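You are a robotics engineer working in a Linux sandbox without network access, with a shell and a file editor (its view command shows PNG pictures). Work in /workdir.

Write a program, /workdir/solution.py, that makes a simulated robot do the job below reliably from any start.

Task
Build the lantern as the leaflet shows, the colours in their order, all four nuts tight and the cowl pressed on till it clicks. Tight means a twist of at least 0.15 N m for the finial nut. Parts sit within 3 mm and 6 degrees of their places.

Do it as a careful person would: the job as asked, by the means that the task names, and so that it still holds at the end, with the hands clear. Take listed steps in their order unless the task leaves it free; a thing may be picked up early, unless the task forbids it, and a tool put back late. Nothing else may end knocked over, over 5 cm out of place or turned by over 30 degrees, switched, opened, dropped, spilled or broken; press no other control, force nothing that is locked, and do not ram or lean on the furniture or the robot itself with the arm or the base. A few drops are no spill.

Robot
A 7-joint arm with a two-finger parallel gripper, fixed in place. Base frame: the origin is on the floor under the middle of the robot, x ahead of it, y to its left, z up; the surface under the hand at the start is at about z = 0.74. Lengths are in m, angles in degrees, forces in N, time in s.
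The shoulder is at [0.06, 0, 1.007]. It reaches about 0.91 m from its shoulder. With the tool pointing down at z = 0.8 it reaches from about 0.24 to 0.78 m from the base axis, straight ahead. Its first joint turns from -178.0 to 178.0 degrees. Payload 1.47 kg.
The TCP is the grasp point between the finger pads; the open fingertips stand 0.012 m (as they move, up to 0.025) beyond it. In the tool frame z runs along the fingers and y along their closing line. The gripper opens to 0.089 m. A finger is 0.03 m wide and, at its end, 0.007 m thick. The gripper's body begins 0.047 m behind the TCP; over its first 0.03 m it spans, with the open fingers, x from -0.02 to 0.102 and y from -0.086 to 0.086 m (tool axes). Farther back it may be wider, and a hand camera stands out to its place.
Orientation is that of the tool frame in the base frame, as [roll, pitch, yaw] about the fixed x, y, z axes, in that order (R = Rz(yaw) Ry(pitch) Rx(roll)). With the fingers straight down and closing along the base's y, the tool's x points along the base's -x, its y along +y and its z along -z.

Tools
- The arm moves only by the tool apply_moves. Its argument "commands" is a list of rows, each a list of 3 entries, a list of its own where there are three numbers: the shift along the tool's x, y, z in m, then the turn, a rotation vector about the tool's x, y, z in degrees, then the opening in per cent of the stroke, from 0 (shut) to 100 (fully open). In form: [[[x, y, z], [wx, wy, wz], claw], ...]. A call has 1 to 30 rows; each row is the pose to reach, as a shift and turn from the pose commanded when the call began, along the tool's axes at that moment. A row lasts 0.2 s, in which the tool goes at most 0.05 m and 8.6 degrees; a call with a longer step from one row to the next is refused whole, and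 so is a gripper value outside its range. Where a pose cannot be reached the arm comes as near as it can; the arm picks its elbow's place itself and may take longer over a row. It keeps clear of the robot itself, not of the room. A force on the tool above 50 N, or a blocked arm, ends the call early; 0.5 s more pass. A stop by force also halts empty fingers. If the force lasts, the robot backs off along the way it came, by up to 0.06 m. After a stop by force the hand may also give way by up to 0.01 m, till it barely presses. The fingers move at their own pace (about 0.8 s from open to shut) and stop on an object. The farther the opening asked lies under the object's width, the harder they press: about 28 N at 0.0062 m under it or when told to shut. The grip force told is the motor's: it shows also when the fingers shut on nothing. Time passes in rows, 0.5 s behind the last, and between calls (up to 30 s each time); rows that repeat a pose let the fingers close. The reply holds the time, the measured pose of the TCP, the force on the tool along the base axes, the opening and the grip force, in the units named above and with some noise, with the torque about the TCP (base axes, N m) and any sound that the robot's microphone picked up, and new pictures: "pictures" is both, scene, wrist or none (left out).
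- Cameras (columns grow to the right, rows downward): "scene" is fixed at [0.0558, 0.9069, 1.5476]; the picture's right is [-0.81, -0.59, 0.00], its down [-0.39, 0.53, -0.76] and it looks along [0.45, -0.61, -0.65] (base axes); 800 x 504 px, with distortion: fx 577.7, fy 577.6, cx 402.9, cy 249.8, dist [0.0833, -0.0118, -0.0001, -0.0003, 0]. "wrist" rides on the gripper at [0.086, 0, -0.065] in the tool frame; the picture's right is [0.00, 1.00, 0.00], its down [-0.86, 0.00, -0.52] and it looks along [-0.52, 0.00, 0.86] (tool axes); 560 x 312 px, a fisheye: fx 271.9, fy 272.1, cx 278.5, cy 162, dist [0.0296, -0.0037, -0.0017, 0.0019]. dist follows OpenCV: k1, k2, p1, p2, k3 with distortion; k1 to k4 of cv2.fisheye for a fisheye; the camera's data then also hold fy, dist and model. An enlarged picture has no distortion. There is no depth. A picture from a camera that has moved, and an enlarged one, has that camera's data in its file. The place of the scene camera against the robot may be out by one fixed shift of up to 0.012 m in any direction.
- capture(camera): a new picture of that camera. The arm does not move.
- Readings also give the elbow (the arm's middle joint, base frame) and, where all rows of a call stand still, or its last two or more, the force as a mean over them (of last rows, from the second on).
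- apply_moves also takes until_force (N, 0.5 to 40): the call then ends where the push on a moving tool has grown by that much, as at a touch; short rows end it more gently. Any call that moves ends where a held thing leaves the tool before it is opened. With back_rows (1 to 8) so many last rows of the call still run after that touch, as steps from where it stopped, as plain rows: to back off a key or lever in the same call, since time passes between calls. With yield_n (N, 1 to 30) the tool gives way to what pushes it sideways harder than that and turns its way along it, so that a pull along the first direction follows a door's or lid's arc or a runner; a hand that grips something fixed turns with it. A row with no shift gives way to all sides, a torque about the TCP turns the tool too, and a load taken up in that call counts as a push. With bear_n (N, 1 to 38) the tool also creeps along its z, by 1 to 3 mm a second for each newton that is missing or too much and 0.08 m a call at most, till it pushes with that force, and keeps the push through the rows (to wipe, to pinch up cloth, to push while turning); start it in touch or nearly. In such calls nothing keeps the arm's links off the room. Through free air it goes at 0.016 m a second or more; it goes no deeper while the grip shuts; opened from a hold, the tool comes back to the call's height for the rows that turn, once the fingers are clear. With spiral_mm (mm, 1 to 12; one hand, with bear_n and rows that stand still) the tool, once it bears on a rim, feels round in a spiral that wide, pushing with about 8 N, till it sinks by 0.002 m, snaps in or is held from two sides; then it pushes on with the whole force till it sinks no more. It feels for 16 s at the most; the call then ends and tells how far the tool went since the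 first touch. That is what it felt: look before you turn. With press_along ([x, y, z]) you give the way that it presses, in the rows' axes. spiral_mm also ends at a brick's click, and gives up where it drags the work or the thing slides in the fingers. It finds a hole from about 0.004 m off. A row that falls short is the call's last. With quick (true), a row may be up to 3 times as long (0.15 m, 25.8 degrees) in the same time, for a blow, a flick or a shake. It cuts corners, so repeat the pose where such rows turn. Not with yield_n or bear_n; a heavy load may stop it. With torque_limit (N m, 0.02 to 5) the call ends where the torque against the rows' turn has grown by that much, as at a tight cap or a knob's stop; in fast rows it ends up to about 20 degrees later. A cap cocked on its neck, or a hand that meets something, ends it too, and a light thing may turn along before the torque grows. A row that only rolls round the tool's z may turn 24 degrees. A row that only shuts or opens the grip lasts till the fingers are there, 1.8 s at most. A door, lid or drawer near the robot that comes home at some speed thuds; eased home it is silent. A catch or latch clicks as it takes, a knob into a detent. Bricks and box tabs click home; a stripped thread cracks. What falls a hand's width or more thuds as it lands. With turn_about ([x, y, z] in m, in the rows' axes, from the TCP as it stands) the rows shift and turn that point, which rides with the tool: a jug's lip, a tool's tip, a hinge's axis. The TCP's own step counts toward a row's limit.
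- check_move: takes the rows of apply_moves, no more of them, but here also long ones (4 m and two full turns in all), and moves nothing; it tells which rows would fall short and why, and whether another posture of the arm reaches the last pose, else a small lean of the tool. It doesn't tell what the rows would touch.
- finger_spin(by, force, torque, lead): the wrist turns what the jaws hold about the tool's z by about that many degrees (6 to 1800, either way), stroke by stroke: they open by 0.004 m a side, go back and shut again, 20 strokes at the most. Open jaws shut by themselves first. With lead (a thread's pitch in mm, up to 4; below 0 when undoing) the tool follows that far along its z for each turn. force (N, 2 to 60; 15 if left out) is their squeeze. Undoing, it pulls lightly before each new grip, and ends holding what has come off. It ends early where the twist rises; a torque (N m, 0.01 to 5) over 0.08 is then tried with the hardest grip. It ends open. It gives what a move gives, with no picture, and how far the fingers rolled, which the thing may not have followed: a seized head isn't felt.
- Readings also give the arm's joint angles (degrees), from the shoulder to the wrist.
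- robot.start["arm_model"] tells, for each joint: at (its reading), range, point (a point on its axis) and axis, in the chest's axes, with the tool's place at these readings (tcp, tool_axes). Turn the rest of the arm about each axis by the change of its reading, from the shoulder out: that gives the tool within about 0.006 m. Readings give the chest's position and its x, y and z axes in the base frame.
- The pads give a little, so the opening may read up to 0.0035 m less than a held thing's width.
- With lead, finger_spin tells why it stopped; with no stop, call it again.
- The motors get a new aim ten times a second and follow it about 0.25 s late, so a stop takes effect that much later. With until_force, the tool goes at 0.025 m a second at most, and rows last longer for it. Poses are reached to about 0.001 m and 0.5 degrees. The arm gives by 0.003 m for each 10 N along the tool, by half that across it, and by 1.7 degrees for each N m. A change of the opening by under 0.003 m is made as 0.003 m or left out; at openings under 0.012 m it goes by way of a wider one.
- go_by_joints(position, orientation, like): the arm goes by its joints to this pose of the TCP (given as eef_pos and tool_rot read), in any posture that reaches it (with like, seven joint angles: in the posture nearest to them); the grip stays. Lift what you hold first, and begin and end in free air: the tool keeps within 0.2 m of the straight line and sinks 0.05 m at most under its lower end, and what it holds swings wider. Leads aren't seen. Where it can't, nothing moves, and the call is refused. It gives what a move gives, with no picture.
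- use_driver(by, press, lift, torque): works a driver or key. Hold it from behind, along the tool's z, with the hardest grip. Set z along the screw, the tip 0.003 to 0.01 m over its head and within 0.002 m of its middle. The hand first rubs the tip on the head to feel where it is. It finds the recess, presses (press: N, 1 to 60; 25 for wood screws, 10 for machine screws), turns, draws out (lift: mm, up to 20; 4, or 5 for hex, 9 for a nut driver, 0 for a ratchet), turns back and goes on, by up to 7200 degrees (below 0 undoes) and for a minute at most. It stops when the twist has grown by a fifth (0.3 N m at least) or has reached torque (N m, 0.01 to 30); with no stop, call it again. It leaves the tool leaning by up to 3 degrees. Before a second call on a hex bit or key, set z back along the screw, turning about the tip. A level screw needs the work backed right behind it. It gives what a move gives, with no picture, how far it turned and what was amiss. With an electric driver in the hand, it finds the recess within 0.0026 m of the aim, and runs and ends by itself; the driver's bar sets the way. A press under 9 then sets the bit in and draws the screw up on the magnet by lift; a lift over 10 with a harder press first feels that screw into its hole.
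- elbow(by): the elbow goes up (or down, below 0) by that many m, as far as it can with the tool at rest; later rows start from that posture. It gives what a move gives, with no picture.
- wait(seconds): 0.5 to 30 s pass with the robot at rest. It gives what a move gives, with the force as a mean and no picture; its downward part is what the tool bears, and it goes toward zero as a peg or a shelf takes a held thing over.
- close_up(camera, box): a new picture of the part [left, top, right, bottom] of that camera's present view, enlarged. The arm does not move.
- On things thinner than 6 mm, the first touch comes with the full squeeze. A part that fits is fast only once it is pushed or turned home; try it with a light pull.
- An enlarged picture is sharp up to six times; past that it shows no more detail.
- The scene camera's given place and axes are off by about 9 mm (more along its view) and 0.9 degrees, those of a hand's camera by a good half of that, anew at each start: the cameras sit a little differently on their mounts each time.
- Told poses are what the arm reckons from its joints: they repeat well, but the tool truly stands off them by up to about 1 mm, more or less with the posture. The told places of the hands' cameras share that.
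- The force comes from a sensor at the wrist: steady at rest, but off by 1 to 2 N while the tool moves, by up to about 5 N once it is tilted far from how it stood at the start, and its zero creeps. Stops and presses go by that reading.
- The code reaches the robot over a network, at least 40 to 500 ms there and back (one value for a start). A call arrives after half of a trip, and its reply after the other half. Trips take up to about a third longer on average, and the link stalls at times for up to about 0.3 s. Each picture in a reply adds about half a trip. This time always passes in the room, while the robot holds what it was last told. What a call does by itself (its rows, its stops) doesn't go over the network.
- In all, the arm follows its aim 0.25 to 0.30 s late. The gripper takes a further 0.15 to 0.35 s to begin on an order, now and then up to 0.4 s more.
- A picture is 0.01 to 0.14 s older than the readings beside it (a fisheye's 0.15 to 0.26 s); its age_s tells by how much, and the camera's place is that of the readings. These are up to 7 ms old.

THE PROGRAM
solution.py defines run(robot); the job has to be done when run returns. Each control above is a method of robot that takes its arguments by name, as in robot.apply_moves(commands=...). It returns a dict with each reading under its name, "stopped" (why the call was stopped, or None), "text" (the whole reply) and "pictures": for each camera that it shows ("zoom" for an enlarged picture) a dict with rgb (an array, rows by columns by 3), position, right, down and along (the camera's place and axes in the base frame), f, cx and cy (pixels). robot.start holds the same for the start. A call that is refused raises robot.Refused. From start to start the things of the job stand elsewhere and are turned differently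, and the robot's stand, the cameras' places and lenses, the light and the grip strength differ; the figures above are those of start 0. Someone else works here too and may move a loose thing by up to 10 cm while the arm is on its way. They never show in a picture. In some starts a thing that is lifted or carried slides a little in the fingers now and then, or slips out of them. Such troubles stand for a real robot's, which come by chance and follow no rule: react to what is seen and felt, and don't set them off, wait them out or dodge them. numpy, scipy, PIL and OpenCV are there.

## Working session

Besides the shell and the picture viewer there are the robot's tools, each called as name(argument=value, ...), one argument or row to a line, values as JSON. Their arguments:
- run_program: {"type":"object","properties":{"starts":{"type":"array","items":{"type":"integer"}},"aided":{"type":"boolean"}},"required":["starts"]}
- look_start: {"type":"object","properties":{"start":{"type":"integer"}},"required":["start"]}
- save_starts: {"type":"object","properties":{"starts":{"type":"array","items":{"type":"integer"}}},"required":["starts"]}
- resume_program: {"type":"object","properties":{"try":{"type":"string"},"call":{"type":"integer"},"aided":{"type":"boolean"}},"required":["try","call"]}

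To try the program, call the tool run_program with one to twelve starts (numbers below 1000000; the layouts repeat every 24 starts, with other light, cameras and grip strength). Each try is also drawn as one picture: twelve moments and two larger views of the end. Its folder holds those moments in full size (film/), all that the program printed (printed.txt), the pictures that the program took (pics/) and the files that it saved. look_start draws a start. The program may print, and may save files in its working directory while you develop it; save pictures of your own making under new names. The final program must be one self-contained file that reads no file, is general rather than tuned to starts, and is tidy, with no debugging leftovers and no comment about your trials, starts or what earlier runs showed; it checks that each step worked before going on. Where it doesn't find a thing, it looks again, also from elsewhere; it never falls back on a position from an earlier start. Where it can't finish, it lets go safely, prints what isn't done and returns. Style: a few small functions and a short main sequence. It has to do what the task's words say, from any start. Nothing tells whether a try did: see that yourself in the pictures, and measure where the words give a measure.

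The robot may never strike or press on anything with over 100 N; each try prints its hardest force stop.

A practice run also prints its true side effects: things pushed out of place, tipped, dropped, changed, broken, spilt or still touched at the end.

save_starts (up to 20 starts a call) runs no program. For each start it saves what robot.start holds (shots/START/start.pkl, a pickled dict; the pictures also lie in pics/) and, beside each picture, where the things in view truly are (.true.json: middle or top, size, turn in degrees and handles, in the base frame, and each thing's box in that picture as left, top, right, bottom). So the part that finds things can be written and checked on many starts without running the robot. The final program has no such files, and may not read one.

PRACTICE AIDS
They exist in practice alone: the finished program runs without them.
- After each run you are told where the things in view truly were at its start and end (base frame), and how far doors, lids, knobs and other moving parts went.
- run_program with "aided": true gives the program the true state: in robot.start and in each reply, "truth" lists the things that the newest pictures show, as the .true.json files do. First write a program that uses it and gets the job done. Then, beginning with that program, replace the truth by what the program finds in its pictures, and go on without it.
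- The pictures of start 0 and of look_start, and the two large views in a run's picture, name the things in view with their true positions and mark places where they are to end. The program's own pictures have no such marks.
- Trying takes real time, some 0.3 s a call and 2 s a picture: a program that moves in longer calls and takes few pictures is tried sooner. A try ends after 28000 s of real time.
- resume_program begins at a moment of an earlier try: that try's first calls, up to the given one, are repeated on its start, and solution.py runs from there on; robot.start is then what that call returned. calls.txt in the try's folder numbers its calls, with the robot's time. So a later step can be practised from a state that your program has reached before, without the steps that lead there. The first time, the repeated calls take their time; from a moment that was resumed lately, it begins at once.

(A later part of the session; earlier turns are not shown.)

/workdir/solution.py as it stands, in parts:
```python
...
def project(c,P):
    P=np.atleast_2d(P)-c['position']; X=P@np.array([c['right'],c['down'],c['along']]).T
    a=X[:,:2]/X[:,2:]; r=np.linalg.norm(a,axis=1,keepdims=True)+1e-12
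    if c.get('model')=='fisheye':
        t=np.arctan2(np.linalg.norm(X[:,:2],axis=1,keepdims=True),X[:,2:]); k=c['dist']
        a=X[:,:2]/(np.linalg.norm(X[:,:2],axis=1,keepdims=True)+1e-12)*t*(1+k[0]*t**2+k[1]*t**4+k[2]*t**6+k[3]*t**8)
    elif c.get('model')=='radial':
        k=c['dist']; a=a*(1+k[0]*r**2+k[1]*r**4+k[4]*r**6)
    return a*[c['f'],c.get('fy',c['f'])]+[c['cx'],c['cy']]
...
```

```bash
mkdir -p /workdir/src; cd /workdir/src; cat > p1_geometry.py <<'E'
"""Build the lantern of the leaflet: socket, candle, posts, panes, roof, nuts and cowl."""
from dataclasses import dataclass
from itertools import product

import cv2
import numpy as np
from numpy.linalg import inv, norm
from scipy.spatial.transform import Rotation

MM = 0.001
TABLE = 0.74
SHOULDER = np.array([0.06, 0.0, 1.007])
STROKE = 0.0888


class Setback(Exception):
    """A step did not work out; it may be tried again."""


# ---------------------------------------------------------------- geometry

def pose(shift=(0, 0, 0), turn=(0, 0, 0)):
    """4 x 4 pose (or a stack of them) from a shift and a rotation vector in degrees."""
    shift = np.asarray(shift, float)
    result = np.zeros(shift.shape[:-1] + (4, 4))
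    result[..., :3, :3] = Rotation.from_rotvec(np.array(turn, float), degrees=True).as_matrix()
    result[..., :3, 3] = shift
    result[..., 3, 3] = 1
    return result


def six(frame):
    """The shift and the rotation vector of a pose."""
    return np.r_[frame[:3, 3], Rotation.from_matrix(frame[:3, :3]).as_rotvec(degrees=True)]


def nudge(change):
    return pose(change[..., :3], change[..., 3:])


def apply(frame, points):
    return points @ np.swapaxes(frame[..., :3, :3], -1, -2) + frame[..., None, :3, 3]


def raised(frame, height):
    return pose((0, 0, height)) @ frame


def at_height(frame, height):
    return raised(frame, height - frame[2, 3])


def wrap(angle, period=360):
    return (angle + period / 2) % period - period / 2


def heading(frame):
    """The turn about the vertical, read from the frame's y axis."""
    return np.degrees(np.arctan2(-frame[0, 1], frame[1, 1]))


def tool_pose(point, yaw, tilt=0.0):
    """Fingers down and camera toward yaw; a tilt swings the fingers toward the camera's side."""
    return pose(point, (0, 0, yaw)) @ pose(turn=(180, 0, 0)) @ pose(turn=(0, tilt, 0))


def to_polar(tool):
    """A tool pose as bearing and distance from the shoulder, height, roll and tilt."""
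    x, y, _ = tool[:3, 3] - SHOULDER
    bearing, yaw = np.degrees(np.arctan2(y, x)), heading(tool) + 180
    tilt = np.degrees(np.arctan2(tool[2, 0], -tool[2, 2]))
    return np.array([bearing, np.hypot(x, y), tool[2, 3], wrap(yaw - bearing), tilt])


def from_polar(bearing, distance, height, roll, tilt):
    angle = np.radians(bearing)
    point = (SHOULDER[0] + distance * np.cos(angle), distance * np.sin(angle), height)
    return tool_pose(point, bearing + roll, tilt)


def ring(radius, z, centre=(0, 0), count=32):
    """A level circle of points; lengths in mm, the result in m."""
    angle = np.arange(count) * 2 * np.pi / count
    return MM * np.c_[centre[0] + radius * np.cos(angle), centre[1] + radius * np.sin(angle),
                      np.full(count, z)]


def oblong(half_x, half_y, z, centre=(0, 0)):
    """The corners of a level rectangle; lengths in mm, the result in m."""
    return MM * np.array([(centre[0] + a * half_x, centre[1] + b * half_y, z)
                          for a, b in ((1, 1), (-1, 1), (-1, -1), (1, -1))])


def lattice(xs, ys, zs, step=5):
    """Points that fill a box; lengths in mm, the result in m."""
    axes = [np.linspace(low, high, int((high - low) / step + 0.99) + 1) for low, high in (xs, ys, zs)]
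    return MM * np.stack(np.meshgrid(*axes), -1).reshape(-1, 3)


E
cat > p2_camera.py <<'E'
# ---------------------------------------------------------------- pictures

def camera_pose(picture):
    frame = np.eye(4)
    frame[:3] = np.array([picture[key] for key in ("right", "down", "along", "position")]).T
    frame[:3, :3] = Rotation.from_matrix(frame[:3, :3]).as_matrix()
    return frame


class View:
    """A picture with the pose of its camera and the patches that the fingers cover."""

    def __init__(self, picture, frame):
        self.picture, self.frame = picture, frame
        self.rgb = picture["rgb"]
        self.free = np.ones(self.rgb.shape[:2], np.float32)
        self.smoothed = {}

    def pixels(self, points, frame=None):
        """Where points of the base frame show in the picture."""
        local = apply(inv(self.frame if frame is None else frame), points)
        lens, off_axis = self.picture, norm(local[..., :2], axis=-1, keepdims=True) + 1e-12
        if lens.get("model") == "fisheye":
            angle = np.arctan2(off_axis, local[..., 2:])
            radius = angle * np.polyval([*lens["dist"][::-1], 1], np.minimum(angle, 1.4) ** 2)
        else:
            radius = off_axis / np.maximum(local[..., 2:], MM)
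        focal = (lens["f"], lens.get("fy", lens["f"]))
        return local[..., :2] / off_axis * radius * focal + (lens["cx"], lens["cy"])

    def cover(self, corners):
        outline = cv2.convexHull(np.clip(self.pixels(corners), -9999, 9999).astype(np.int32))
        cv2.fillConvexPoly(self.free, outline, 0.0)

    def tones(self, blur):
        if blur not in self.smoothed:
            self.smoothed[blur] = cv2.GaussianBlur(np.sqrt(self.rgb / np.float32(255)), (0, 0), blur)
        return self.smoothed[blur]

    def sees(self, pixels):
        return sample(self.free, pixels) > 0.99


def sample(image, pixels):
    """The image's values at a table of pixel positions; zero outside it."""
    table = np.asarray(pixels, np.float32)
    values = cv2.remap(image, table.reshape(-1, table.shape[-2], 2), None, cv2.INTER_LINEAR)
    return values.reshape(table.shape[:-1] + image.shape[2:])


def edge_points(view, shape, frame, gap=6):
    """Points on the edges that a shape shows, in its own frame, and the edges' normals in the picture.

    A shape is a list of (kind, corners): a "solid" shows the outline of its corners, a "stump"
    that outline without its foot, and a "loop" the line through them.
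    """
    points, normals = [], []
    for kind, corners in shape:
        spots = view.pixels(apply(frame, corners))
        order = np.arange(len(corners))
        if kind != "loop":
            order = cv2.convexHull(spots.astype(np.float32), returnPoints=False)[:, 0]
        for i, j in zip(order, np.roll(order, -1)):
            run = spots[j] - spots[i]
            at_foot = max(corners[i, 2], corners[j, 2]) == corners[:, 2].min()
            if norm(run) < 0.1 or (kind == "stump" and at_foot):
                continue
            count = int(np.clip(norm(run) / gap, 1, 100))
            points += [corners[i] + (corners[j] - corners[i]) * (k + 0.5) / count for k in range(count)]
            normals += [run[::-1] * (1, -1) / norm(run)] * count
    return np.array(points), np.array(normals)


def nearest_edges(view, spots, normals, reach):
    """How far along each normal the best edge lies, in pixels, and whether there is one."""
    offsets = np.arange(-reach - 1.5, reach + 1.6, 0.5)
    lines = spots[:, None] + normals[:, None] * offsets[:, None]
    tangents = (normals[:, ::-1] * (1, -1))[:, None]
    profile = sum(sample(view.tones(0.8), lines + tangents * side) for side in (-2, 0, 2)) / 3
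    slope, offsets = norm(profile[:, 2:] - profile[:, :-2], axis=2), offsets[1:-1]
    best = np.argmax((slope * np.exp(-0.5 * (offsets / reach) ** 2))[:, 1:-1], axis=1) + 1
    before, peak, after = (slope[np.arange(len(best)), best + k] for k in (-1, 0, 1))
    fraction = 0.5 * (before - after) / np.minimum(before - 2 * peak + after, -1e-9)
    found = (peak >= np.maximum(before, after)) & (peak > 0.012) & view.sees(lines).all(axis=1)
    return offsets[best] + 0.5 * np.clip(fraction, -1, 1), found


def solve(misses, values, spread, scale):
    """Robust Gauss-Newton steps on misses(values), with a pull of the values toward zero."""
    for _ in range(4):
        miss = misses(values)
        slopes = np.array([misses(values + step) - miss for step in np.diag(spread) * 0.001]).T / 0.001
        weighted = slopes.T * (0.25 / (1 + (miss / scale) ** 2))
        change = np.linalg.solve(weighted @ slopes + np.eye(len(values)), weighted @ miss + values / spread)
        values = values - change * spread
    return values


def fit_edges(views, shape, frames, values, spread, reaches):
    """Tune values till the shape lies on the pictures' edges; frames(values, view) gives the poses
    of the shape and of the camera. Returns the values and the share of the edges that were met."""
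    for reach in reaches:
        matches, visible = [], 0
        for view in views:
            frame, camera = frames(values, view)
            points, normals = edge_points(view, shape, view.frame @ inv(camera) @ frame)
            spots = view.pixels(apply(frame, points), camera)
            offsets, found = nearest_edges(view, spots, normals, reach)
            edges = spots + normals * offsets[:, None]
            matches.append((view, points[found], edges[found], normals[found]))
            visible += view.sees(spots).sum()

        def misses(trial):
            parts = []
            for view, points, edges, normals in matches:
                frame, camera = frames(trial, view)
                parts.append(((view.pixels(apply(frame, points), camera) - edges) * normals).sum(axis=1))
            return np.concatenate(parts)

        values = solve(misses, values, spread, max(0.7, reach / 4))
    return values, (np.abs(misses(values)) < 1.5).sum() / max(visible, 30)


def best_change(view, shape, guess, pivot, spans):
    """The change of pose about the pivot, within the spans, that lays the shape on the most edges."""
    points, normals = edge_points(view, shape, guess, gap=12)
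    points = apply(inv(pivot) @ guess, points)
    step = np.clip(max(spans[:3]) / 10, 0.4 * MM, 1.5 * MM)
    steps = [step] * 3 + [np.degrees(step / norm(np.cross(axis, points), axis=1).max()) for axis in np.eye(3)]
    counts = [min(int(span / size), 20) for span, size in zip(spans, steps)]
    axes = [np.linspace(-span, span, 2 * count + 1) * (count > 0) for span, count in zip(spans, counts)]
    changes = np.stack(np.meshgrid(*axes), -1).reshape(-1, 6)
    width = max(1.5, 0.5 * step * view.picture["f"] / norm(guess[:3, 3] - view.frame[:3, 3]))
    tones, scores = view.tones(round(width * 0.6, 1)), []
    for batch in np.array_split(changes, len(changes) // 2000 + 1):
        spots = view.pixels(apply(pivot @ nudge(batch), points))
        outer, inner = spots + normals * width, spots - normals * width
        contrast = norm(sample(tones, outer) - sample(tones, inner), axis=-1)
        scores.append((contrast / (contrast + 0.08) * view.sees(outer) * view.sees(inner)).mean(axis=1))
    return changes[np.argmax(np.concatenate(scores))]


def locate(views, shape, guess, spans, spread, pivot=None):
    """The pose of a shape near a guess, and the share of its edges that the pictures bear out.

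    spans and spread tell how far to search and how far the guess may be out, as shifts in mm and
    turns in degrees along the axes of the pivot.
    """
    pivot = guess if pivot is None else pivot
    units = np.array([MM] * 3 + [1] * 3)

    def frames(change, view):
        return pivot @ nudge(change) @ inv(pivot) @ guess, view.frame

    change = best_change(views[-1], shape, guess, pivot, units * spans) if any(spans) else np.zeros(6)
    change, support = fit_edges(views, shape, frames, change, units * spread + 1e-7, (9, 5, 3, 2))
    return frames(change, views[0])[0], support


E
cat > p3_hand.py <<'E'
# ---------------------------------------------------------------- the hand

def finger_reach(opening):
    """How far the fingertips stand beyond the TCP; the fingers swing on 55 mm links."""
    return np.sqrt(0.055 ** 2 - (opening / 2 - 0.0095) ** 2) - 0.030


def finger_boxes(opening):
    """The fingers and their links, as x, y and z ranges in the tool frame, in mm."""
    gap, tip = opening / 2 / MM, finger_reach(opening) / MM
    right = [((-15, 15), (gap, gap + 7.5), (tip - 22, tip)),
             ((-15, 15), (gap, gap + 14), (tip - 42, tip - 20)),
             ((-18, 18), (gap, gap + 30), (tip - 58, tip - 40)),
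             ((-18, 18), (gap, gap + 42), (-80, tip - 56))]
    return right + [(x, (-y[1], -y[0]), z) for x, y, z in right]


BODY_BOXES = [((-22, 22), (-50, 50), (-80, -47)), ((-36, 36), (-52, 52), (-125, -77)),
              ((-45, 45), (-45, 45), (-260, -125)), ((-62, -30), (-21, 21), (-130, -84)),
              ((70, 108), (-16, 16), (-95, -52)), ((35, 80), (-7, 7), (-125, -75))]


class Hand:
    """Moves the tool to poses of the base frame, and takes pictures with its camera."""

    def __init__(self, robot):
        self.robot = robot
        self.note(robot.start)
        self.aim = self.pose.copy()
        self.opening = STROKE
        self.lens = robot.start["pictures"]["wrist"]
        self.mount = inv(self.pose) @ camera_pose(self.lens)
        self.camera_fix = np.eye(4)

    def note(self, reply):
        self.reply, self.width = reply, reply["width"]
        self.pose = pose(reply["eef_pos"], Rotation.from_euler("xyz", reply["tool_rot"], True).as_rotvec(True))
        return reply

    def call(self, control, **arguments):
        """Use a control that moves the tool by itself."""
        self.note(getattr(self.robot, control)(**arguments))
        self.aim = self.pose.copy()
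        return self.reply

    def rows(self, path):
        changes = [six(inv(self.aim) @ frame) for frame in path]
        return [[list(change[:3]), list(change[3:]), 100 * self.opening / STROKE] for change in changes]

    def path(self, start, goal, step):
        """Poses on an arc round the shoulder, turning the way that the last joint allows."""
        first, last = to_polar(start), to_polar(goal)
        joint = self.reply["joint angles"][6]
        if start is self.aim:
            first[3] = wrap(first[3] + joint) - joint
        last[0] = first[0] + wrap(last[0] - first[0])
        bearing, distance, height, roll, tilt = last - first
        length = norm([np.radians(bearing) * max(first[1], last[1]), distance, height])
        count = int(max(length / step, norm([bearing + roll, tilt]) / 7.5)) + 1
        return [from_polar(*(first + (last - first) * k / count)) for k in range(1, count + 1)]

    def follow(self, path, **options):
        """Run through the poses; tells whether the tool got to the end."""
        while path:
            count = 22 if len(path) > 30 or norm(six(inv(self.aim) @ path[-1])[3:]) > 120 else 30
            stretch, path = [self.aim] + path[:count], path[count:]
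            self.note(self.robot.apply_moves(commands=self.rows(stretch[1:]), **options))
            log("    move", np.round(self.pose[:3, 3] / MM, 1), self.reply["wrist_force"], self.width, (self.reply["stopped"] or "")[:90], self.reply.get("sound", ""), level=2)  #dbg
            self.aim = stretch[-1]
            if self.reply["stopped"]:
                self.aim = self.stopping_place(stretch)
                return False
        return True

    def stopping_place(self, stretch):
        """The pose on the stretch that lies nearest to the tool."""
        places = [a @ nudge(six(inv(a) @ b) * share) for a, b in zip(stretch, stretch[1:])
                  for share in np.linspace(0, 1, 21)]
        misses = [norm(six(inv(self.pose) @ place) * [1, 1, 1, MM, MM, MM]) for place in places]
        return places[np.argmin(misses)] if min(misses) < 3 * MM else self.pose.copy()

    def glide(self, *goals, step=0.035):
        """Go through free air by way of the goals, and come to rest."""
        path, start = [], self.aim
        for goal in goals:
            path += self.path(start, goal, step)
            start = goal
        if not self.follow(path + [start] * 2):
            raise Setback("the arm was stopped: " + self.reply["stopped"])
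        if len(path) > 1:
            self.aim = self.aim @ nudge(0.3 * six(inv(self.aim) @ self.pose))

    def feel(self, goal, force, step=0.004):
        """Go to the goal unless something resists with this force; tells whether the way was free."""
        return self.follow(self.path(self.aim, goal, step), until_force=force)

    def set_opening(self, opening):
        self.opening = float(np.clip(opening, 0, STROKE))
        self.note(self.robot.apply_moves(commands=self.rows([self.aim])))

    def look(self, points=None):
        """A picture of the hand's camera, enlarged to the given points if there are any."""
        if points is None:
            picture = self.robot.capture(camera="wrist")["pictures"]["wrist"]
        else:
            spots = View(self.lens, self.pose @ self.mount @ self.camera_fix).pixels(points)
            size = np.array(self.lens["rgb"].shape[1::-1])
            low = np.clip(spots.min(axis=0), 0, size - 40)
            high = np.clip(spots.max(axis=0), low + 40, size)
            picture = self.robot.close_up(camera="wrist", box=[int(v) for v in (*low, *high)])["pictures"]["zoom"]
        view = View(picture, camera_pose(picture) @ self.camera_fix)
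        view.tool = camera_pose(picture) @ inv(self.mount)
        for xs, ys, zs in finger_boxes(self.width):
            view.cover(apply(view.tool, lattice(*(np.add(span, (-1, 1)) for span in (xs, ys, zs)), step=999)))
        keep(view, self)  #dbg
        return view


E
cat > p0_debug.py <<'E'
import pickle, time, traceback
KEPT = []
LEVEL = 1
def log(*a, level=1):
    with open("log%d.txt" % 2, "a") as f: print(*a, file=f)
    if level == 1:
        with open("log1.txt", "a") as f: print(*a, file=f)
def keep(view, hand):
    view.n = len(KEPT)
    KEPT.append(dict(picture=view.picture, frame=view.frame, tool=view.tool, pose=hand.pose, width=hand.width, fix=hand.camera_fix, t=hand.reply["t"], q=hand.reply["joint angles"], free=view.free > 0.5, fits=[]))
def dump():
    pickle.dump(KEPT, open("views.pkl", "wb"))
E
cat > ../dev/e5.py <<'E'
def run(robot):
    hand = Hand(robot)
    cam = camera_pose(robot.start["pictures"]["scene"])
    aim = cam[:3, 3] + cam[:3, 2] * (TABLE - cam[2, 3]) / cam[2, 2]
    b = to_polar(tool_pose(aim, 0))[0]
    hand.glide(at_height(hand.aim, 1.08))
    order = [-54, -31, -8, 15, 38]
    if to_polar(hand.aim)[0] > b - 8: order = order[::-1]
    for k, o in enumerate(order):
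        hand.glide(from_polar(b + o, 0.44, 1.1, 0, 38), step=0.045)
        log(hand.reply["joint angles"], hand.reply["elbow"])
        if k == 0:
            hand.call("elbow", by=0.3); log("elbow", hand.reply["joint angles"], hand.reply["elbow"], hand.reply["stopped"])
        hand.look()
    dump()
E
cd ..; cat src/p1* src/p0* src/p2* src/p3* dev/e5.py > solution.py; python3 -c "import solution"
```

```text
(no output)
```

run_program(
  starts=[0,1,3,13,16,18,21],
)

```text
start 0: the program ran to its end; ended at 16 s after 12 calls; force stops 0; side effects: none; picture: runs/008_start0/film.png
truly, at the start (base frame, m): candle socket middle [0.415, 0.31, 0.75], turned -162.0 degrees; votive candle middle [0.429, -0.065, 0.767], turned 36.0 degrees; corner post middle [0.768, 0.061, 0.818], turned -87.0 degrees; blue pane middle [0.599, 0.33, 0.802], turned -81.0 degrees; corner post middle [0.771, 0.001, 0.818], turned -87.0 degrees; yellow pane middle [0.5, 0.315, 0.802], turned -81.0 degrees; corner post middle [0.773, -0.058, 0.818], turned -87.0 degrees; red pane middle [0.648, 0.338, 0.802], turned -81.0 degrees; corner post middle [0.776, -0.118, 0.818], turned -87.0 degrees; green pane middle [0.549, 0.323, 0.802], turned -81.0 degrees; lantern roof middle [0.577, 0.546, 0.766], turned -149.0 degrees; finial nut middle [0.364, 0.156, 0.749], turned 130.0 degrees; finial nut middle [0.372, -0.181, 0.749], turned -75.0 degrees; finial nut middle [0.586, -0.024, 0.749], turned 74.0 degrees; finial nut middle [0.512, -0.026, 0.749], turned -81.0 degrees; chimney cowl middle [0.421, 0.126, 0.753], turned -85.0 degrees
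truly, at the end (base frame, m): candle socket middle [0.415, 0.31, 0.75], turned -162.0 degrees; votive candle middle [0.429, -0.065, 0.767], turned 36.0 degrees; corner post middle [0.768, 0.061, 0.818], turned -87.0 degrees; blue pane middle [0.599, 0.33, 0.802], turned -81.0 degrees; corner post middle [0.771, 0.001, 0.818], turned -87.0 degrees; yellow pane middle [0.5, 0.315, 0.802], turned -81.0 degrees; corner post middle [0.773, -0.058, 0.818], turned -87.0 degrees; red pane middle [0.648, 0.338, 0.802], turned -81.0 degrees; corner post middle [0.776, -0.118, 0.818], turned -87.0 degrees; green pane middle [0.549, 0.323, 0.802], turned -81.0 degrees; lantern roof middle [0.577, 0.546, 0.766], turned -149.0 degrees; finial nut middle [0.364, 0.156, 0.749], turned 130.0 degrees; finial nut middle [0.372, -0.181, 0.749], turned -75.0 degrees; finial nut middle [0.586, -0.024, 0.749], turned 74.0 degrees; finial nut middle [0.512, -0.026, 0.749], turned -81.0 degrees; chimney cowl middle [0.421, 0.126, 0.753], turned -85.0 degrees

start 1: the program ran to its end; ended at 17 s after 12 calls; force stops 0; side effects: none; picture: runs/008_start1/film.png
truly, at the start (base frame, m): candle socket middle [0.683, 0.108, 0.75], turned -48.0 degrees; votive candle middle [0.549, -0.141, 0.767], turned 152.0 degrees; corner post middle [0.59, 0.142, 0.818], turned -91.0 degrees; blue pane middle [0.449, 0.522, 0.802], turned -87.0 degrees; corner post middle [0.588, 0.082, 0.818], turned -91.0 degrees; yellow pane middle [0.349, 0.517, 0.802], turned -87.0 degrees; corner post middle [0.587, 0.022, 0.818], turned -91.0 degrees; red pane middle [0.499, 0.524, 0.802], turned -87.0 degrees; corner post middle [0.585, -0.037, 0.818], turned -91.0 degrees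; green pane middle [0.399, 0.519, 0.802], turned -87.0 degrees; lantern roof middle [0.499, 0.71, 0.766], turned 23.0 degrees; finial nut middle [0.618, 0.429, 0.749], turned 148.0 degrees; finial nut middle [0.65, 0.343, 0.749], turned -148.0 degrees; finial nut middle [0.633, 0.277, 0.749], turned 5.0 degrees; finial nut middle [0.737, -0.083, 0.749], turned -60.0 degrees; chimney cowl middle [0.379, 0.22, 0.753], turned -79.0 degrees
truly, at the end (base frame, m): candle socket middle [0.683, 0.108, 0.75], turned -48.0 degrees; votive candle middle [0.549, -0.141, 0.767], turned 152.0 degrees; corner post middle [0.59, 0.142, 0.818], turned -91.0 degrees; blue pane middle [0.449, 0.522, 0.802], turned -87.0 degrees; corner post middle [0.588, 0.082, 0.818], turned -91.0 degrees; yellow pane middle [0.349, 0.517, 0.802], turned -87.0 degrees; corner post middle [0.587, 0.022, 0.818], turned -91.0 degrees; red pane middle [0.499, 0.524, 0.802], turned -87.0 degrees; corner post middle [0.585, -0.037, 0.818], turned -91.0 degrees; green pane middle [0.399, 0.519, 0.802], turned -87.0 degrees; lantern roof middle [0.499, 0.71, 0.766], turned 23.0 degrees; finial nut middle [0.618, 0.429, 0.749], turned 148.0 degrees; finial nut middle [0.65, 0.343, 0.749], turned -148.0 degrees; finial nut middle [0.633, 0.277, 0.749], turned 5.0 degrees; finial nut middle [0.737, -0.083, 0.749], turned -60.0 degrees; chimney cowl middle [0.379, 0.22, 0.753], turned -79.0 degrees

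start 3: the program ran to its end; ended at 15 s after 12 calls; force stops 0; side effects: none; picture: runs/008_start3/film.png
truly, at the start (base frame, m): candle socket middle [0.677, 0.093, 0.75], turned -19.0 degrees; votive candle middle [0.444, -0.318, 0.767], turned 32.0 degrees; corner post middle [0.627, -0.01, 0.818], turned -96.0 degrees; blue pane middle [0.437, 0.35, 0.802], turned -73.0 degrees; corner post middle [0.621, -0.07, 0.818], turned -96.0 degrees; yellow pane middle [0.342, 0.321, 0.802], turned -73.0 degrees; corner post middle [0.616, -0.129, 0.818], turned -96.0 degrees; red pane middle [0.485, 0.365, 0.802], turned -73.0 degrees; corner post middle [0.61, -0.189, 0.818], turned -96.0 degrees; green pane middle [0.389, 0.335, 0.802], turned -73.0 degrees; lantern roof middle [0.589, 0.582, 0.766], turned 153.0 degrees; finial nut middle [0.328, 0.062, 0.749], turned -107.0 degrees; finial nut middle [0.47, -0.008, 0.749], turned 160.0 degrees; finial nut middle [0.487, -0.2, 0.749], turned 70.0 degrees; finial nut middle [0.385, -0.057, 0.749], turned 159.0 degrees; chimney cowl middle [0.431, -0.157, 0.753], turned -93.0 degrees
truly, at the end (base frame, m): candle socket middle [0.677, 0.093, 0.75], turned -19.0 degrees; votive candle middle [0.444, -0.318, 0.767], turned 32.0 degrees; corner post middle [0.627, -0.01, 0.818], turned -96.0 degrees; blue pane middle [0.437, 0.35, 0.802], turned -73.0 degrees; corner post middle [0.621, -0.07, 0.818], turned -96.0 degrees; yellow pane middle [0.342, 0.321, 0.802], turned -73.0 degrees; corner post middle [0.616, -0.129, 0.818], turned -96.0 degrees; red pane middle [0.485, 0.365, 0.802], turned -73.0 degrees; corner post middle [0.61, -0.189, 0.818], turned -96.0 degrees;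 green pane middle [0.389, 0.335, 0.802], turned -73.0 degrees; lantern roof middle [0.589, 0.582, 0.766], turned 153.0 degrees; finial nut middle [0.328, 0.062, 0.749], turned -107.0 degrees; finial nut middle [0.47, -0.008, 0.749], turned 160.0 degrees; finial nut middle [0.487, -0.2, 0.749], turned 70.0 degrees; finial nut middle [0.385, -0.057, 0.749], turned 159.0 degrees; chimney cowl middle [0.431, -0.157, 0.753], turned -93.0 degrees

start 13: the program ran to its end; ended at 17 s after 12 calls; force stops 0; side effects: none; picture: runs/008_start13/film.png
truly, at the start (base frame, m): candle socket middle [0.365, 0.311, 0.75], turned 170.0 degrees; votive candle middle [0.286, 0.035, 0.767], turned -31.0 degrees; corner post middle [0.687, 0.083, 0.818], turned -83.0 degrees; blue pane middle [0.489, 0.432, 0.802], turned -78.0 degrees; corner post middle [0.695, 0.023, 0.818], turned -83.0 degrees; yellow pane middle [0.391, 0.412, 0.802], turned -78.0 degrees; corner post middle [0.703, -0.036, 0.818], turned -83.0 degrees; red pane middle [0.538, 0.443, 0.802], turned -78.0 degrees; corner post middle [0.71, -0.096, 0.818], turned -83.0 degrees; green pane middle [0.44, 0.422, 0.802], turned -78.0 degrees; lantern roof middle [0.595, 0.611, 0.766], turned 12.0 degrees; finial nut middle [0.511, 0.086, 0.749], turned 125.0 degrees; finial nut middle [0.647, 0.181, 0.749], turned 36.0 degrees; finial nut middle [0.371, 0.114, 0.749], turned -121.0 degrees; finial nut middle [0.495, -0.032, 0.749], turned -141.0 degrees; chimney cowl middle [0.367, 0.04, 0.753], turned 0.0 degrees
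truly, at the end (base frame, m): candle socket middle [0.365, 0.311, 0.75], turned 170.0 degrees; votive candle middle [0.286, 0.035, 0.767], turned -31.0 degrees; corner post middle [0.687, 0.083, 0.818], turned -83.0 degrees; blue pane middle [0.489, 0.432, 0.802], turned -78.0 degrees; corner post middle [0.695, 0.023, 0.818], turned -83.0 degrees; yellow pane middle [0.391, 0.412, 0.802], turned -78.0 degrees; corner post middle [0.703, -0.036, 0.818], turned -83.0 degrees; red pane middle [0.538, 0.443, 0.802], turned -78.0 degrees; corner post middle [0.71, -0.096, 0.818], turned -83.0 degrees; green pane middle [0.44, 0.422, 0.802], turned -78.0 degrees; lantern roof middle [0.595, 0.611, 0.766], turned 12.0 degrees; finial nut middle [0.511, 0.086, 0.749], turned 125.0 degrees; finial nut middle [0.647, 0.181, 0.749], turned 36.0 degrees; finial nut middle [0.371, 0.114, 0.749], turned -121.0 degrees; finial nut middle [0.495, -0.032, 0.749], turned -141.0 degrees; chimney cowl middle [0.367, 0.04, 0.753], turned 0.0 degrees

start 16: the program ran to its end; ended at 28 s after 14 calls; force stops 0; side effects: none; picture: runs/008_start16/film.png
truly, at the start (base frame, m): candle socket middle [0.716, 0.047, 0.75], turned -44.0 degrees; votive candle middle [0.412, -0.367, 0.767], turned -93.0 degrees; corner post middle [0.665, -0.089, 0.818], turned -89.0 degrees; blue pane middle [0.641, 0.327, 0.802], turned -100.0 degrees; corner post middle [0.666, -0.149, 0.818], turned -89.0 degrees; yellow pane middle [0.542, 0.345, 0.802], turned -100.0 degrees; corner post middle [0.668, -0.209, 0.818], turned -89.0 degrees; red pane middle [0.69, 0.318, 0.802], turned -100.0 degrees; corner post middle [0.669, -0.269, 0.818], turned -89.0 degrees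; green pane middle [0.591, 0.336, 0.802], turned -100.0 degrees; lantern roof middle [0.52, 0.513, 0.766], turned -8.0 degrees; finial nut middle [0.548, -0.1, 0.749], turned 133.0 degrees; finial nut middle [0.591, -0.05, 0.749], turned 111.0 degrees; finial nut middle [0.416, 0.175, 0.749], turned -61.0 degrees; finial nut middle [0.755, -0.333, 0.749], turned -34.0 degrees; chimney cowl middle [0.544, -0.183, 0.753], turned -165.0 degrees
truly, at the end (base frame, m): candle socket middle [0.716, 0.047, 0.75], turned -44.0 degrees; votive candle middle [0.412, -0.367, 0.767], turned -93.0 degrees; corner post middle [0.665, -0.089, 0.818], turned -89.0 degrees; blue pane middle [0.641, 0.327, 0.802], turned -100.0 degrees; corner post middle [0.666, -0.149, 0.818], turned -89.0 degrees; yellow pane middle [0.542, 0.345, 0.802], turned -100.0 degrees; corner post middle [0.668, -0.209, 0.818], turned -89.0 degrees; red pane middle [0.69, 0.318, 0.802], turned -100.0 degrees; corner post middle [0.669, -0.269, 0.818], turned -89.0 degrees; green pane middle [0.591, 0.336, 0.802], turned -100.0 degrees; lantern roof middle [0.52, 0.513, 0.766], turned -8.0 degrees; finial nut middle [0.548, -0.1, 0.749], turned 133.0 degrees; finial nut middle [0.591, -0.05, 0.749], turned 111.0 degrees; finial nut middle [0.416, 0.175, 0.749], turned -61.0 degrees; finial nut middle [0.755, -0.333, 0.749], turned -34.0 degrees; chimney cowl middle [0.544, -0.183, 0.753], turned -165.0 degrees

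start 18: the program ran to its end; ended at 19 s after 13 calls; force stops 0; side effects: none; picture: runs/008_start18/film.png
truly, at the start (base frame, m): candle socket middle [0.407, 0.152, 0.75], turned -177.0 degrees; votive candle middle [0.438, -0.269, 0.767], turned 115.0 degrees; corner post middle [0.638, 0.039, 0.818], turned -89.0 degrees; blue pane middle [0.673, 0.39, 0.802], turned -103.0 degrees; corner post middle [0.639, -0.021, 0.818], turned -89.0 degrees; yellow pane middle [0.575, 0.412, 0.802], turned -103.0 degrees; corner post middle [0.64, -0.081, 0.818], turned -89.0 degrees; red pane middle [0.722, 0.379, 0.802], turned -103.0 degrees; corner post middle [0.641, -0.141, 0.818], turned -89.0 degrees; green pane middle [0.624, 0.401, 0.802], turned -103.0 degrees; lantern roof middle [0.591, 0.592, 0.766], turned 118.0 degrees; finial nut middle [0.672, 0.132, 0.749], turned -159.0 degrees; finial nut middle [0.498, 0.044, 0.749], turned -163.0 degrees; finial nut middle [0.425, -0.061, 0.749], turned 34.0 degrees; finial nut middle [0.754, -0.079, 0.749], turned -44.0 degrees; chimney cowl middle [0.448, -0.121, 0.753], turned 114.0 degrees
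truly, at the end (base frame, m): candle socket middle [0.407, 0.152, 0.75], turned -177.0 degrees; votive candle middle [0.438, -0.269, 0.767], turned 115.0 degrees; corner post middle [0.638, 0.039, 0.818], turned -89.0 degrees; blue pane middle [0.673, 0.39, 0.802], turned -103.0 degrees; corner post middle [0.639, -0.021, 0.818], turned -89.0 degrees; yellow pane middle [0.575, 0.412, 0.802], turned -103.0 degrees; corner post middle [0.64, -0.081, 0.818], turned -89.0 degrees; red pane middle [0.722, 0.379, 0.802], turned -103.0 degrees; corner post middle [0.641, -0.141, 0.818], turned -89.0 degrees; green pane middle [0.624, 0.401, 0.802], turned -103.0 degrees; lantern roof middle [0.591, 0.592, 0.766], turned 118.0 degrees; finial nut middle [0.672, 0.132, 0.749], turned -159.0 degrees; finial nut middle [0.498, 0.044, 0.749], turned -163.0 degrees; finial nut middle [0.754, -0.079, 0.749], turned -44.0 degrees; lantern base middle [0.55, 0.2, 0.807], turned -90.0 degrees

start 21: the program ran to its end; ended at 15 s after 12 calls; force stops 0; side effects: none; picture: runs/008_start21/film.png
truly, at the start (base frame, m): candle socket middle [0.203, 0.702, 0.75], turned -82.0 degrees; votive candle middle [0.462, 0.433, 0.767], turned -70.0 degrees; corner post middle [0.427, 0.55, 0.818], turned 6.0 degrees; blue pane middle [0.014, 0.595, 0.802], turned -9.0 degrees; corner post middle [0.487, 0.555, 0.818], turned 6.0 degrees; yellow pane middle [-0.001, 0.496, 0.802], turned -9.0 degrees; corner post middle [0.547, 0.561, 0.818], turned 6.0 degrees; red pane middle [0.022, 0.644, 0.802], turned -9.0 degrees; corner post middle [0.606, 0.567, 0.818], turned 6.0 degrees; green pane middle [0.006, 0.546, 0.802], turned -9.0 degrees; lantern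 roof middle [-0.215, 0.51, 0.766], turned 58.0 degrees; finial nut middle [0.481, 0.692, 0.749], turned -66.0 degrees; finial nut middle [0.391, 0.383, 0.749], turned -99.0 degrees; finial nut middle [0.317, 0.421, 0.749], turned 98.0 degrees; finial nut middle [0.534, 0.345, 0.749], turned -31.0 degrees; chimney cowl middle [0.239, 0.361, 0.753], turned -29.0 degrees
truly, at the end (base frame, m): candle socket middle [0.203, 0.702, 0.75], turned -82.0 degrees; votive candle middle [0.462, 0.433, 0.767], turned -70.0 degrees; corner post middle [0.427, 0.55, 0.818], turned 6.0 degrees; blue pane middle [0.014, 0.595, 0.802], turned -9.0 degrees; corner post middle [0.487, 0.555, 0.818], turned 6.0 degrees; yellow pane middle [-0.001, 0.496, 0.802], turned -9.0 degrees; corner post middle [0.547, 0.561, 0.818], turned 6.0 degrees; red pane middle [0.022, 0.644, 0.802], turned -9.0 degrees; corner post middle [0.606, 0.567, 0.818], turned 6.0 degrees; green pane middle [0.006, 0.546, 0.802], turned -9.0 degrees; lantern roof middle [-0.215, 0.51, 0.766], turned 58.0 degrees; finial nut middle [0.481, 0.692, 0.749], turned -66.0 degrees; finial nut middle [0.391, 0.383, 0.749], turned -99.0 degrees; finial nut middle [0.317, 0.421, 0.749], turned 98.0 degrees; finial nut middle [0.534, 0.345, 0.749], turned -31.0 degrees; chimney cowl middle [0.239, 0.361, 0.753], turned -29.0 degrees
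```

```bash
cd /workdir && ls && ls src dev runs && cat src/p1_geometry.py && cat src/p0_debug.py
```

```text
dev
mont.py
pics
runs
shots
show.py
solution.py
src
start0
truth.py
v
dev:
core0.py
e1.py
e2.py
e3.py
e4.py
e5.py
m1.py
m2.py
m3.py
m4.py
m5.py
vis0.py
x1.npy
x2.npy

runs:
003_start6
004_start6
005_start6
006_start6
007_start6
008_start0
008_start1
008_start13
008_start16
008_start18
008_start21
008_start3

src:
p0_debug.py
p1_geometry.py
p2_camera.py
p3_hand.py
"""Build the lantern of the leaflet: socket, candle, posts, panes, roof, nuts and cowl."""
from dataclasses import dataclass
from itertools import product

import cv2
import numpy as np
from numpy.linalg import inv, norm
from scipy.spatial.transform import Rotation

MM = 0.001
TABLE = 0.74
SHOULDER = np.array([0.06, 0.0, 1.007])
STROKE = 0.0888


class Setback(Exception):
    """A step did not work out; it may be tried again."""


# ---------------------------------------------------------------- geometry

def pose(shift=(0, 0, 0), turn=(0, 0, 0)):
    """4 x 4 pose (or a stack of them) from a shift and a rotation vector in degrees."""
    shift = np.asarray(shift, float)
    result = np.zeros(shift.shape[:-1] + (4, 4))
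    result[..., :3, :3] = Rotation.from_rotvec(np.array(turn, float), degrees=True).as_matrix()
    result[..., :3, 3] = shift
    result[..., 3, 3] = 1
    return result


def six(frame):
    """The shift and the rotation vector of a pose."""
    return np.r_[frame[:3, 3], Rotation.from_matrix(frame[:3, :3]).as_rotvec(degrees=True)]


def nudge(change):
    return pose(change[..., :3], change[..., 3:])


def apply(frame, points):
    return points @ np.swapaxes(frame[..., :3, :3], -1, -2) + frame[..., None, :3, 3]


def raised(frame, height):
    return pose((0, 0, height)) @ frame


def at_height(frame, height):
    return raised(frame, height - frame[2, 3])


def wrap(angle, period=360):
    return (angle + period / 2) % period - period / 2


def heading(frame):
    """The turn about the vertical, read from the frame's y axis."""
    return np.degrees(np.arctan2(-frame[0, 1], frame[1, 1]))


def tool_pose(point, yaw, tilt=0.0):
    """Fingers down and camera toward yaw; a tilt swings the fingers toward the camera's side."""
    return pose(point, (0, 0, yaw)) @ pose(turn=(180, 0, 0)) @ pose(turn=(0, tilt, 0))


def to_polar(tool):
    """A tool pose as bearing and distance from the shoulder, height, roll and tilt."""
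    x, y, _ = tool[:3, 3] - SHOULDER
    bearing, yaw = np.degrees(np.arctan2(y, x)), heading(tool) + 180
    tilt = np.degrees(np.arctan2(tool[2, 0], -tool[2, 2]))
    return np.array([bearing, np.hypot(x, y), tool[2, 3], wrap(yaw - bearing), tilt])


def from_polar(bearing, distance, height, roll, tilt):
    angle = np.radians(bearing)
    point = (SHOULDER[0] + distance * np.cos(angle), distance * np.sin(angle), height)
    return tool_pose(point, bearing + roll, tilt)


def ring(radius, z, centre=(0, 0), count=32):
    """A level circle of points; lengths in mm, the result in m."""
    angle = np.arange(count) * 2 * np.pi / count
    return MM * np.c_[centre[0] + radius * np.cos(angle), centre[1] + radius * np.sin(angle),
                      np.full(count, z)]


def oblong(half_x, half_y, z, centre=(0, 0)):
    """The corners of a level rectangle; lengths in mm, the result in m."""
    return MM * np.array([(centre[0] + a * half_x, centre[1] + b * half_y, z)
                          for a, b in ((1, 1), (-1, 1), (-1, -1), (1, -1))])


def lattice(xs, ys, zs, step=5):
    """Points that fill a box; lengths in mm, the result in m."""
    axes = [np.linspace(low, high, int((high - low) / step + 0.99) + 1) for low, high in (xs, ys, zs)]
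    return MM * np.stack(np.meshgrid(*axes), -1).reshape(-1, 3)


import pickle, time, traceback
KEPT = []
LEVEL = 1
def log(*a, level=1):
    with open("log%d.txt" % 2, "a") as f: print(*a, file=f)
    if level == 1:
        with open("log1.txt", "a") as f: print(*a, file=f)
def keep(view, hand):
    view.n = len(KEPT)
    KEPT.append(dict(picture=view.picture, frame=view.frame, tool=view.tool, pose=hand.pose, width=hand.width, fix=hand.camera_fix, t=hand.reply["t"], q=hand.reply["joint angles"], free=view.free > 0.5, fits=[]))
def dump():
    pickle.dump(KEPT, open("views.pkl", "wb"))
```

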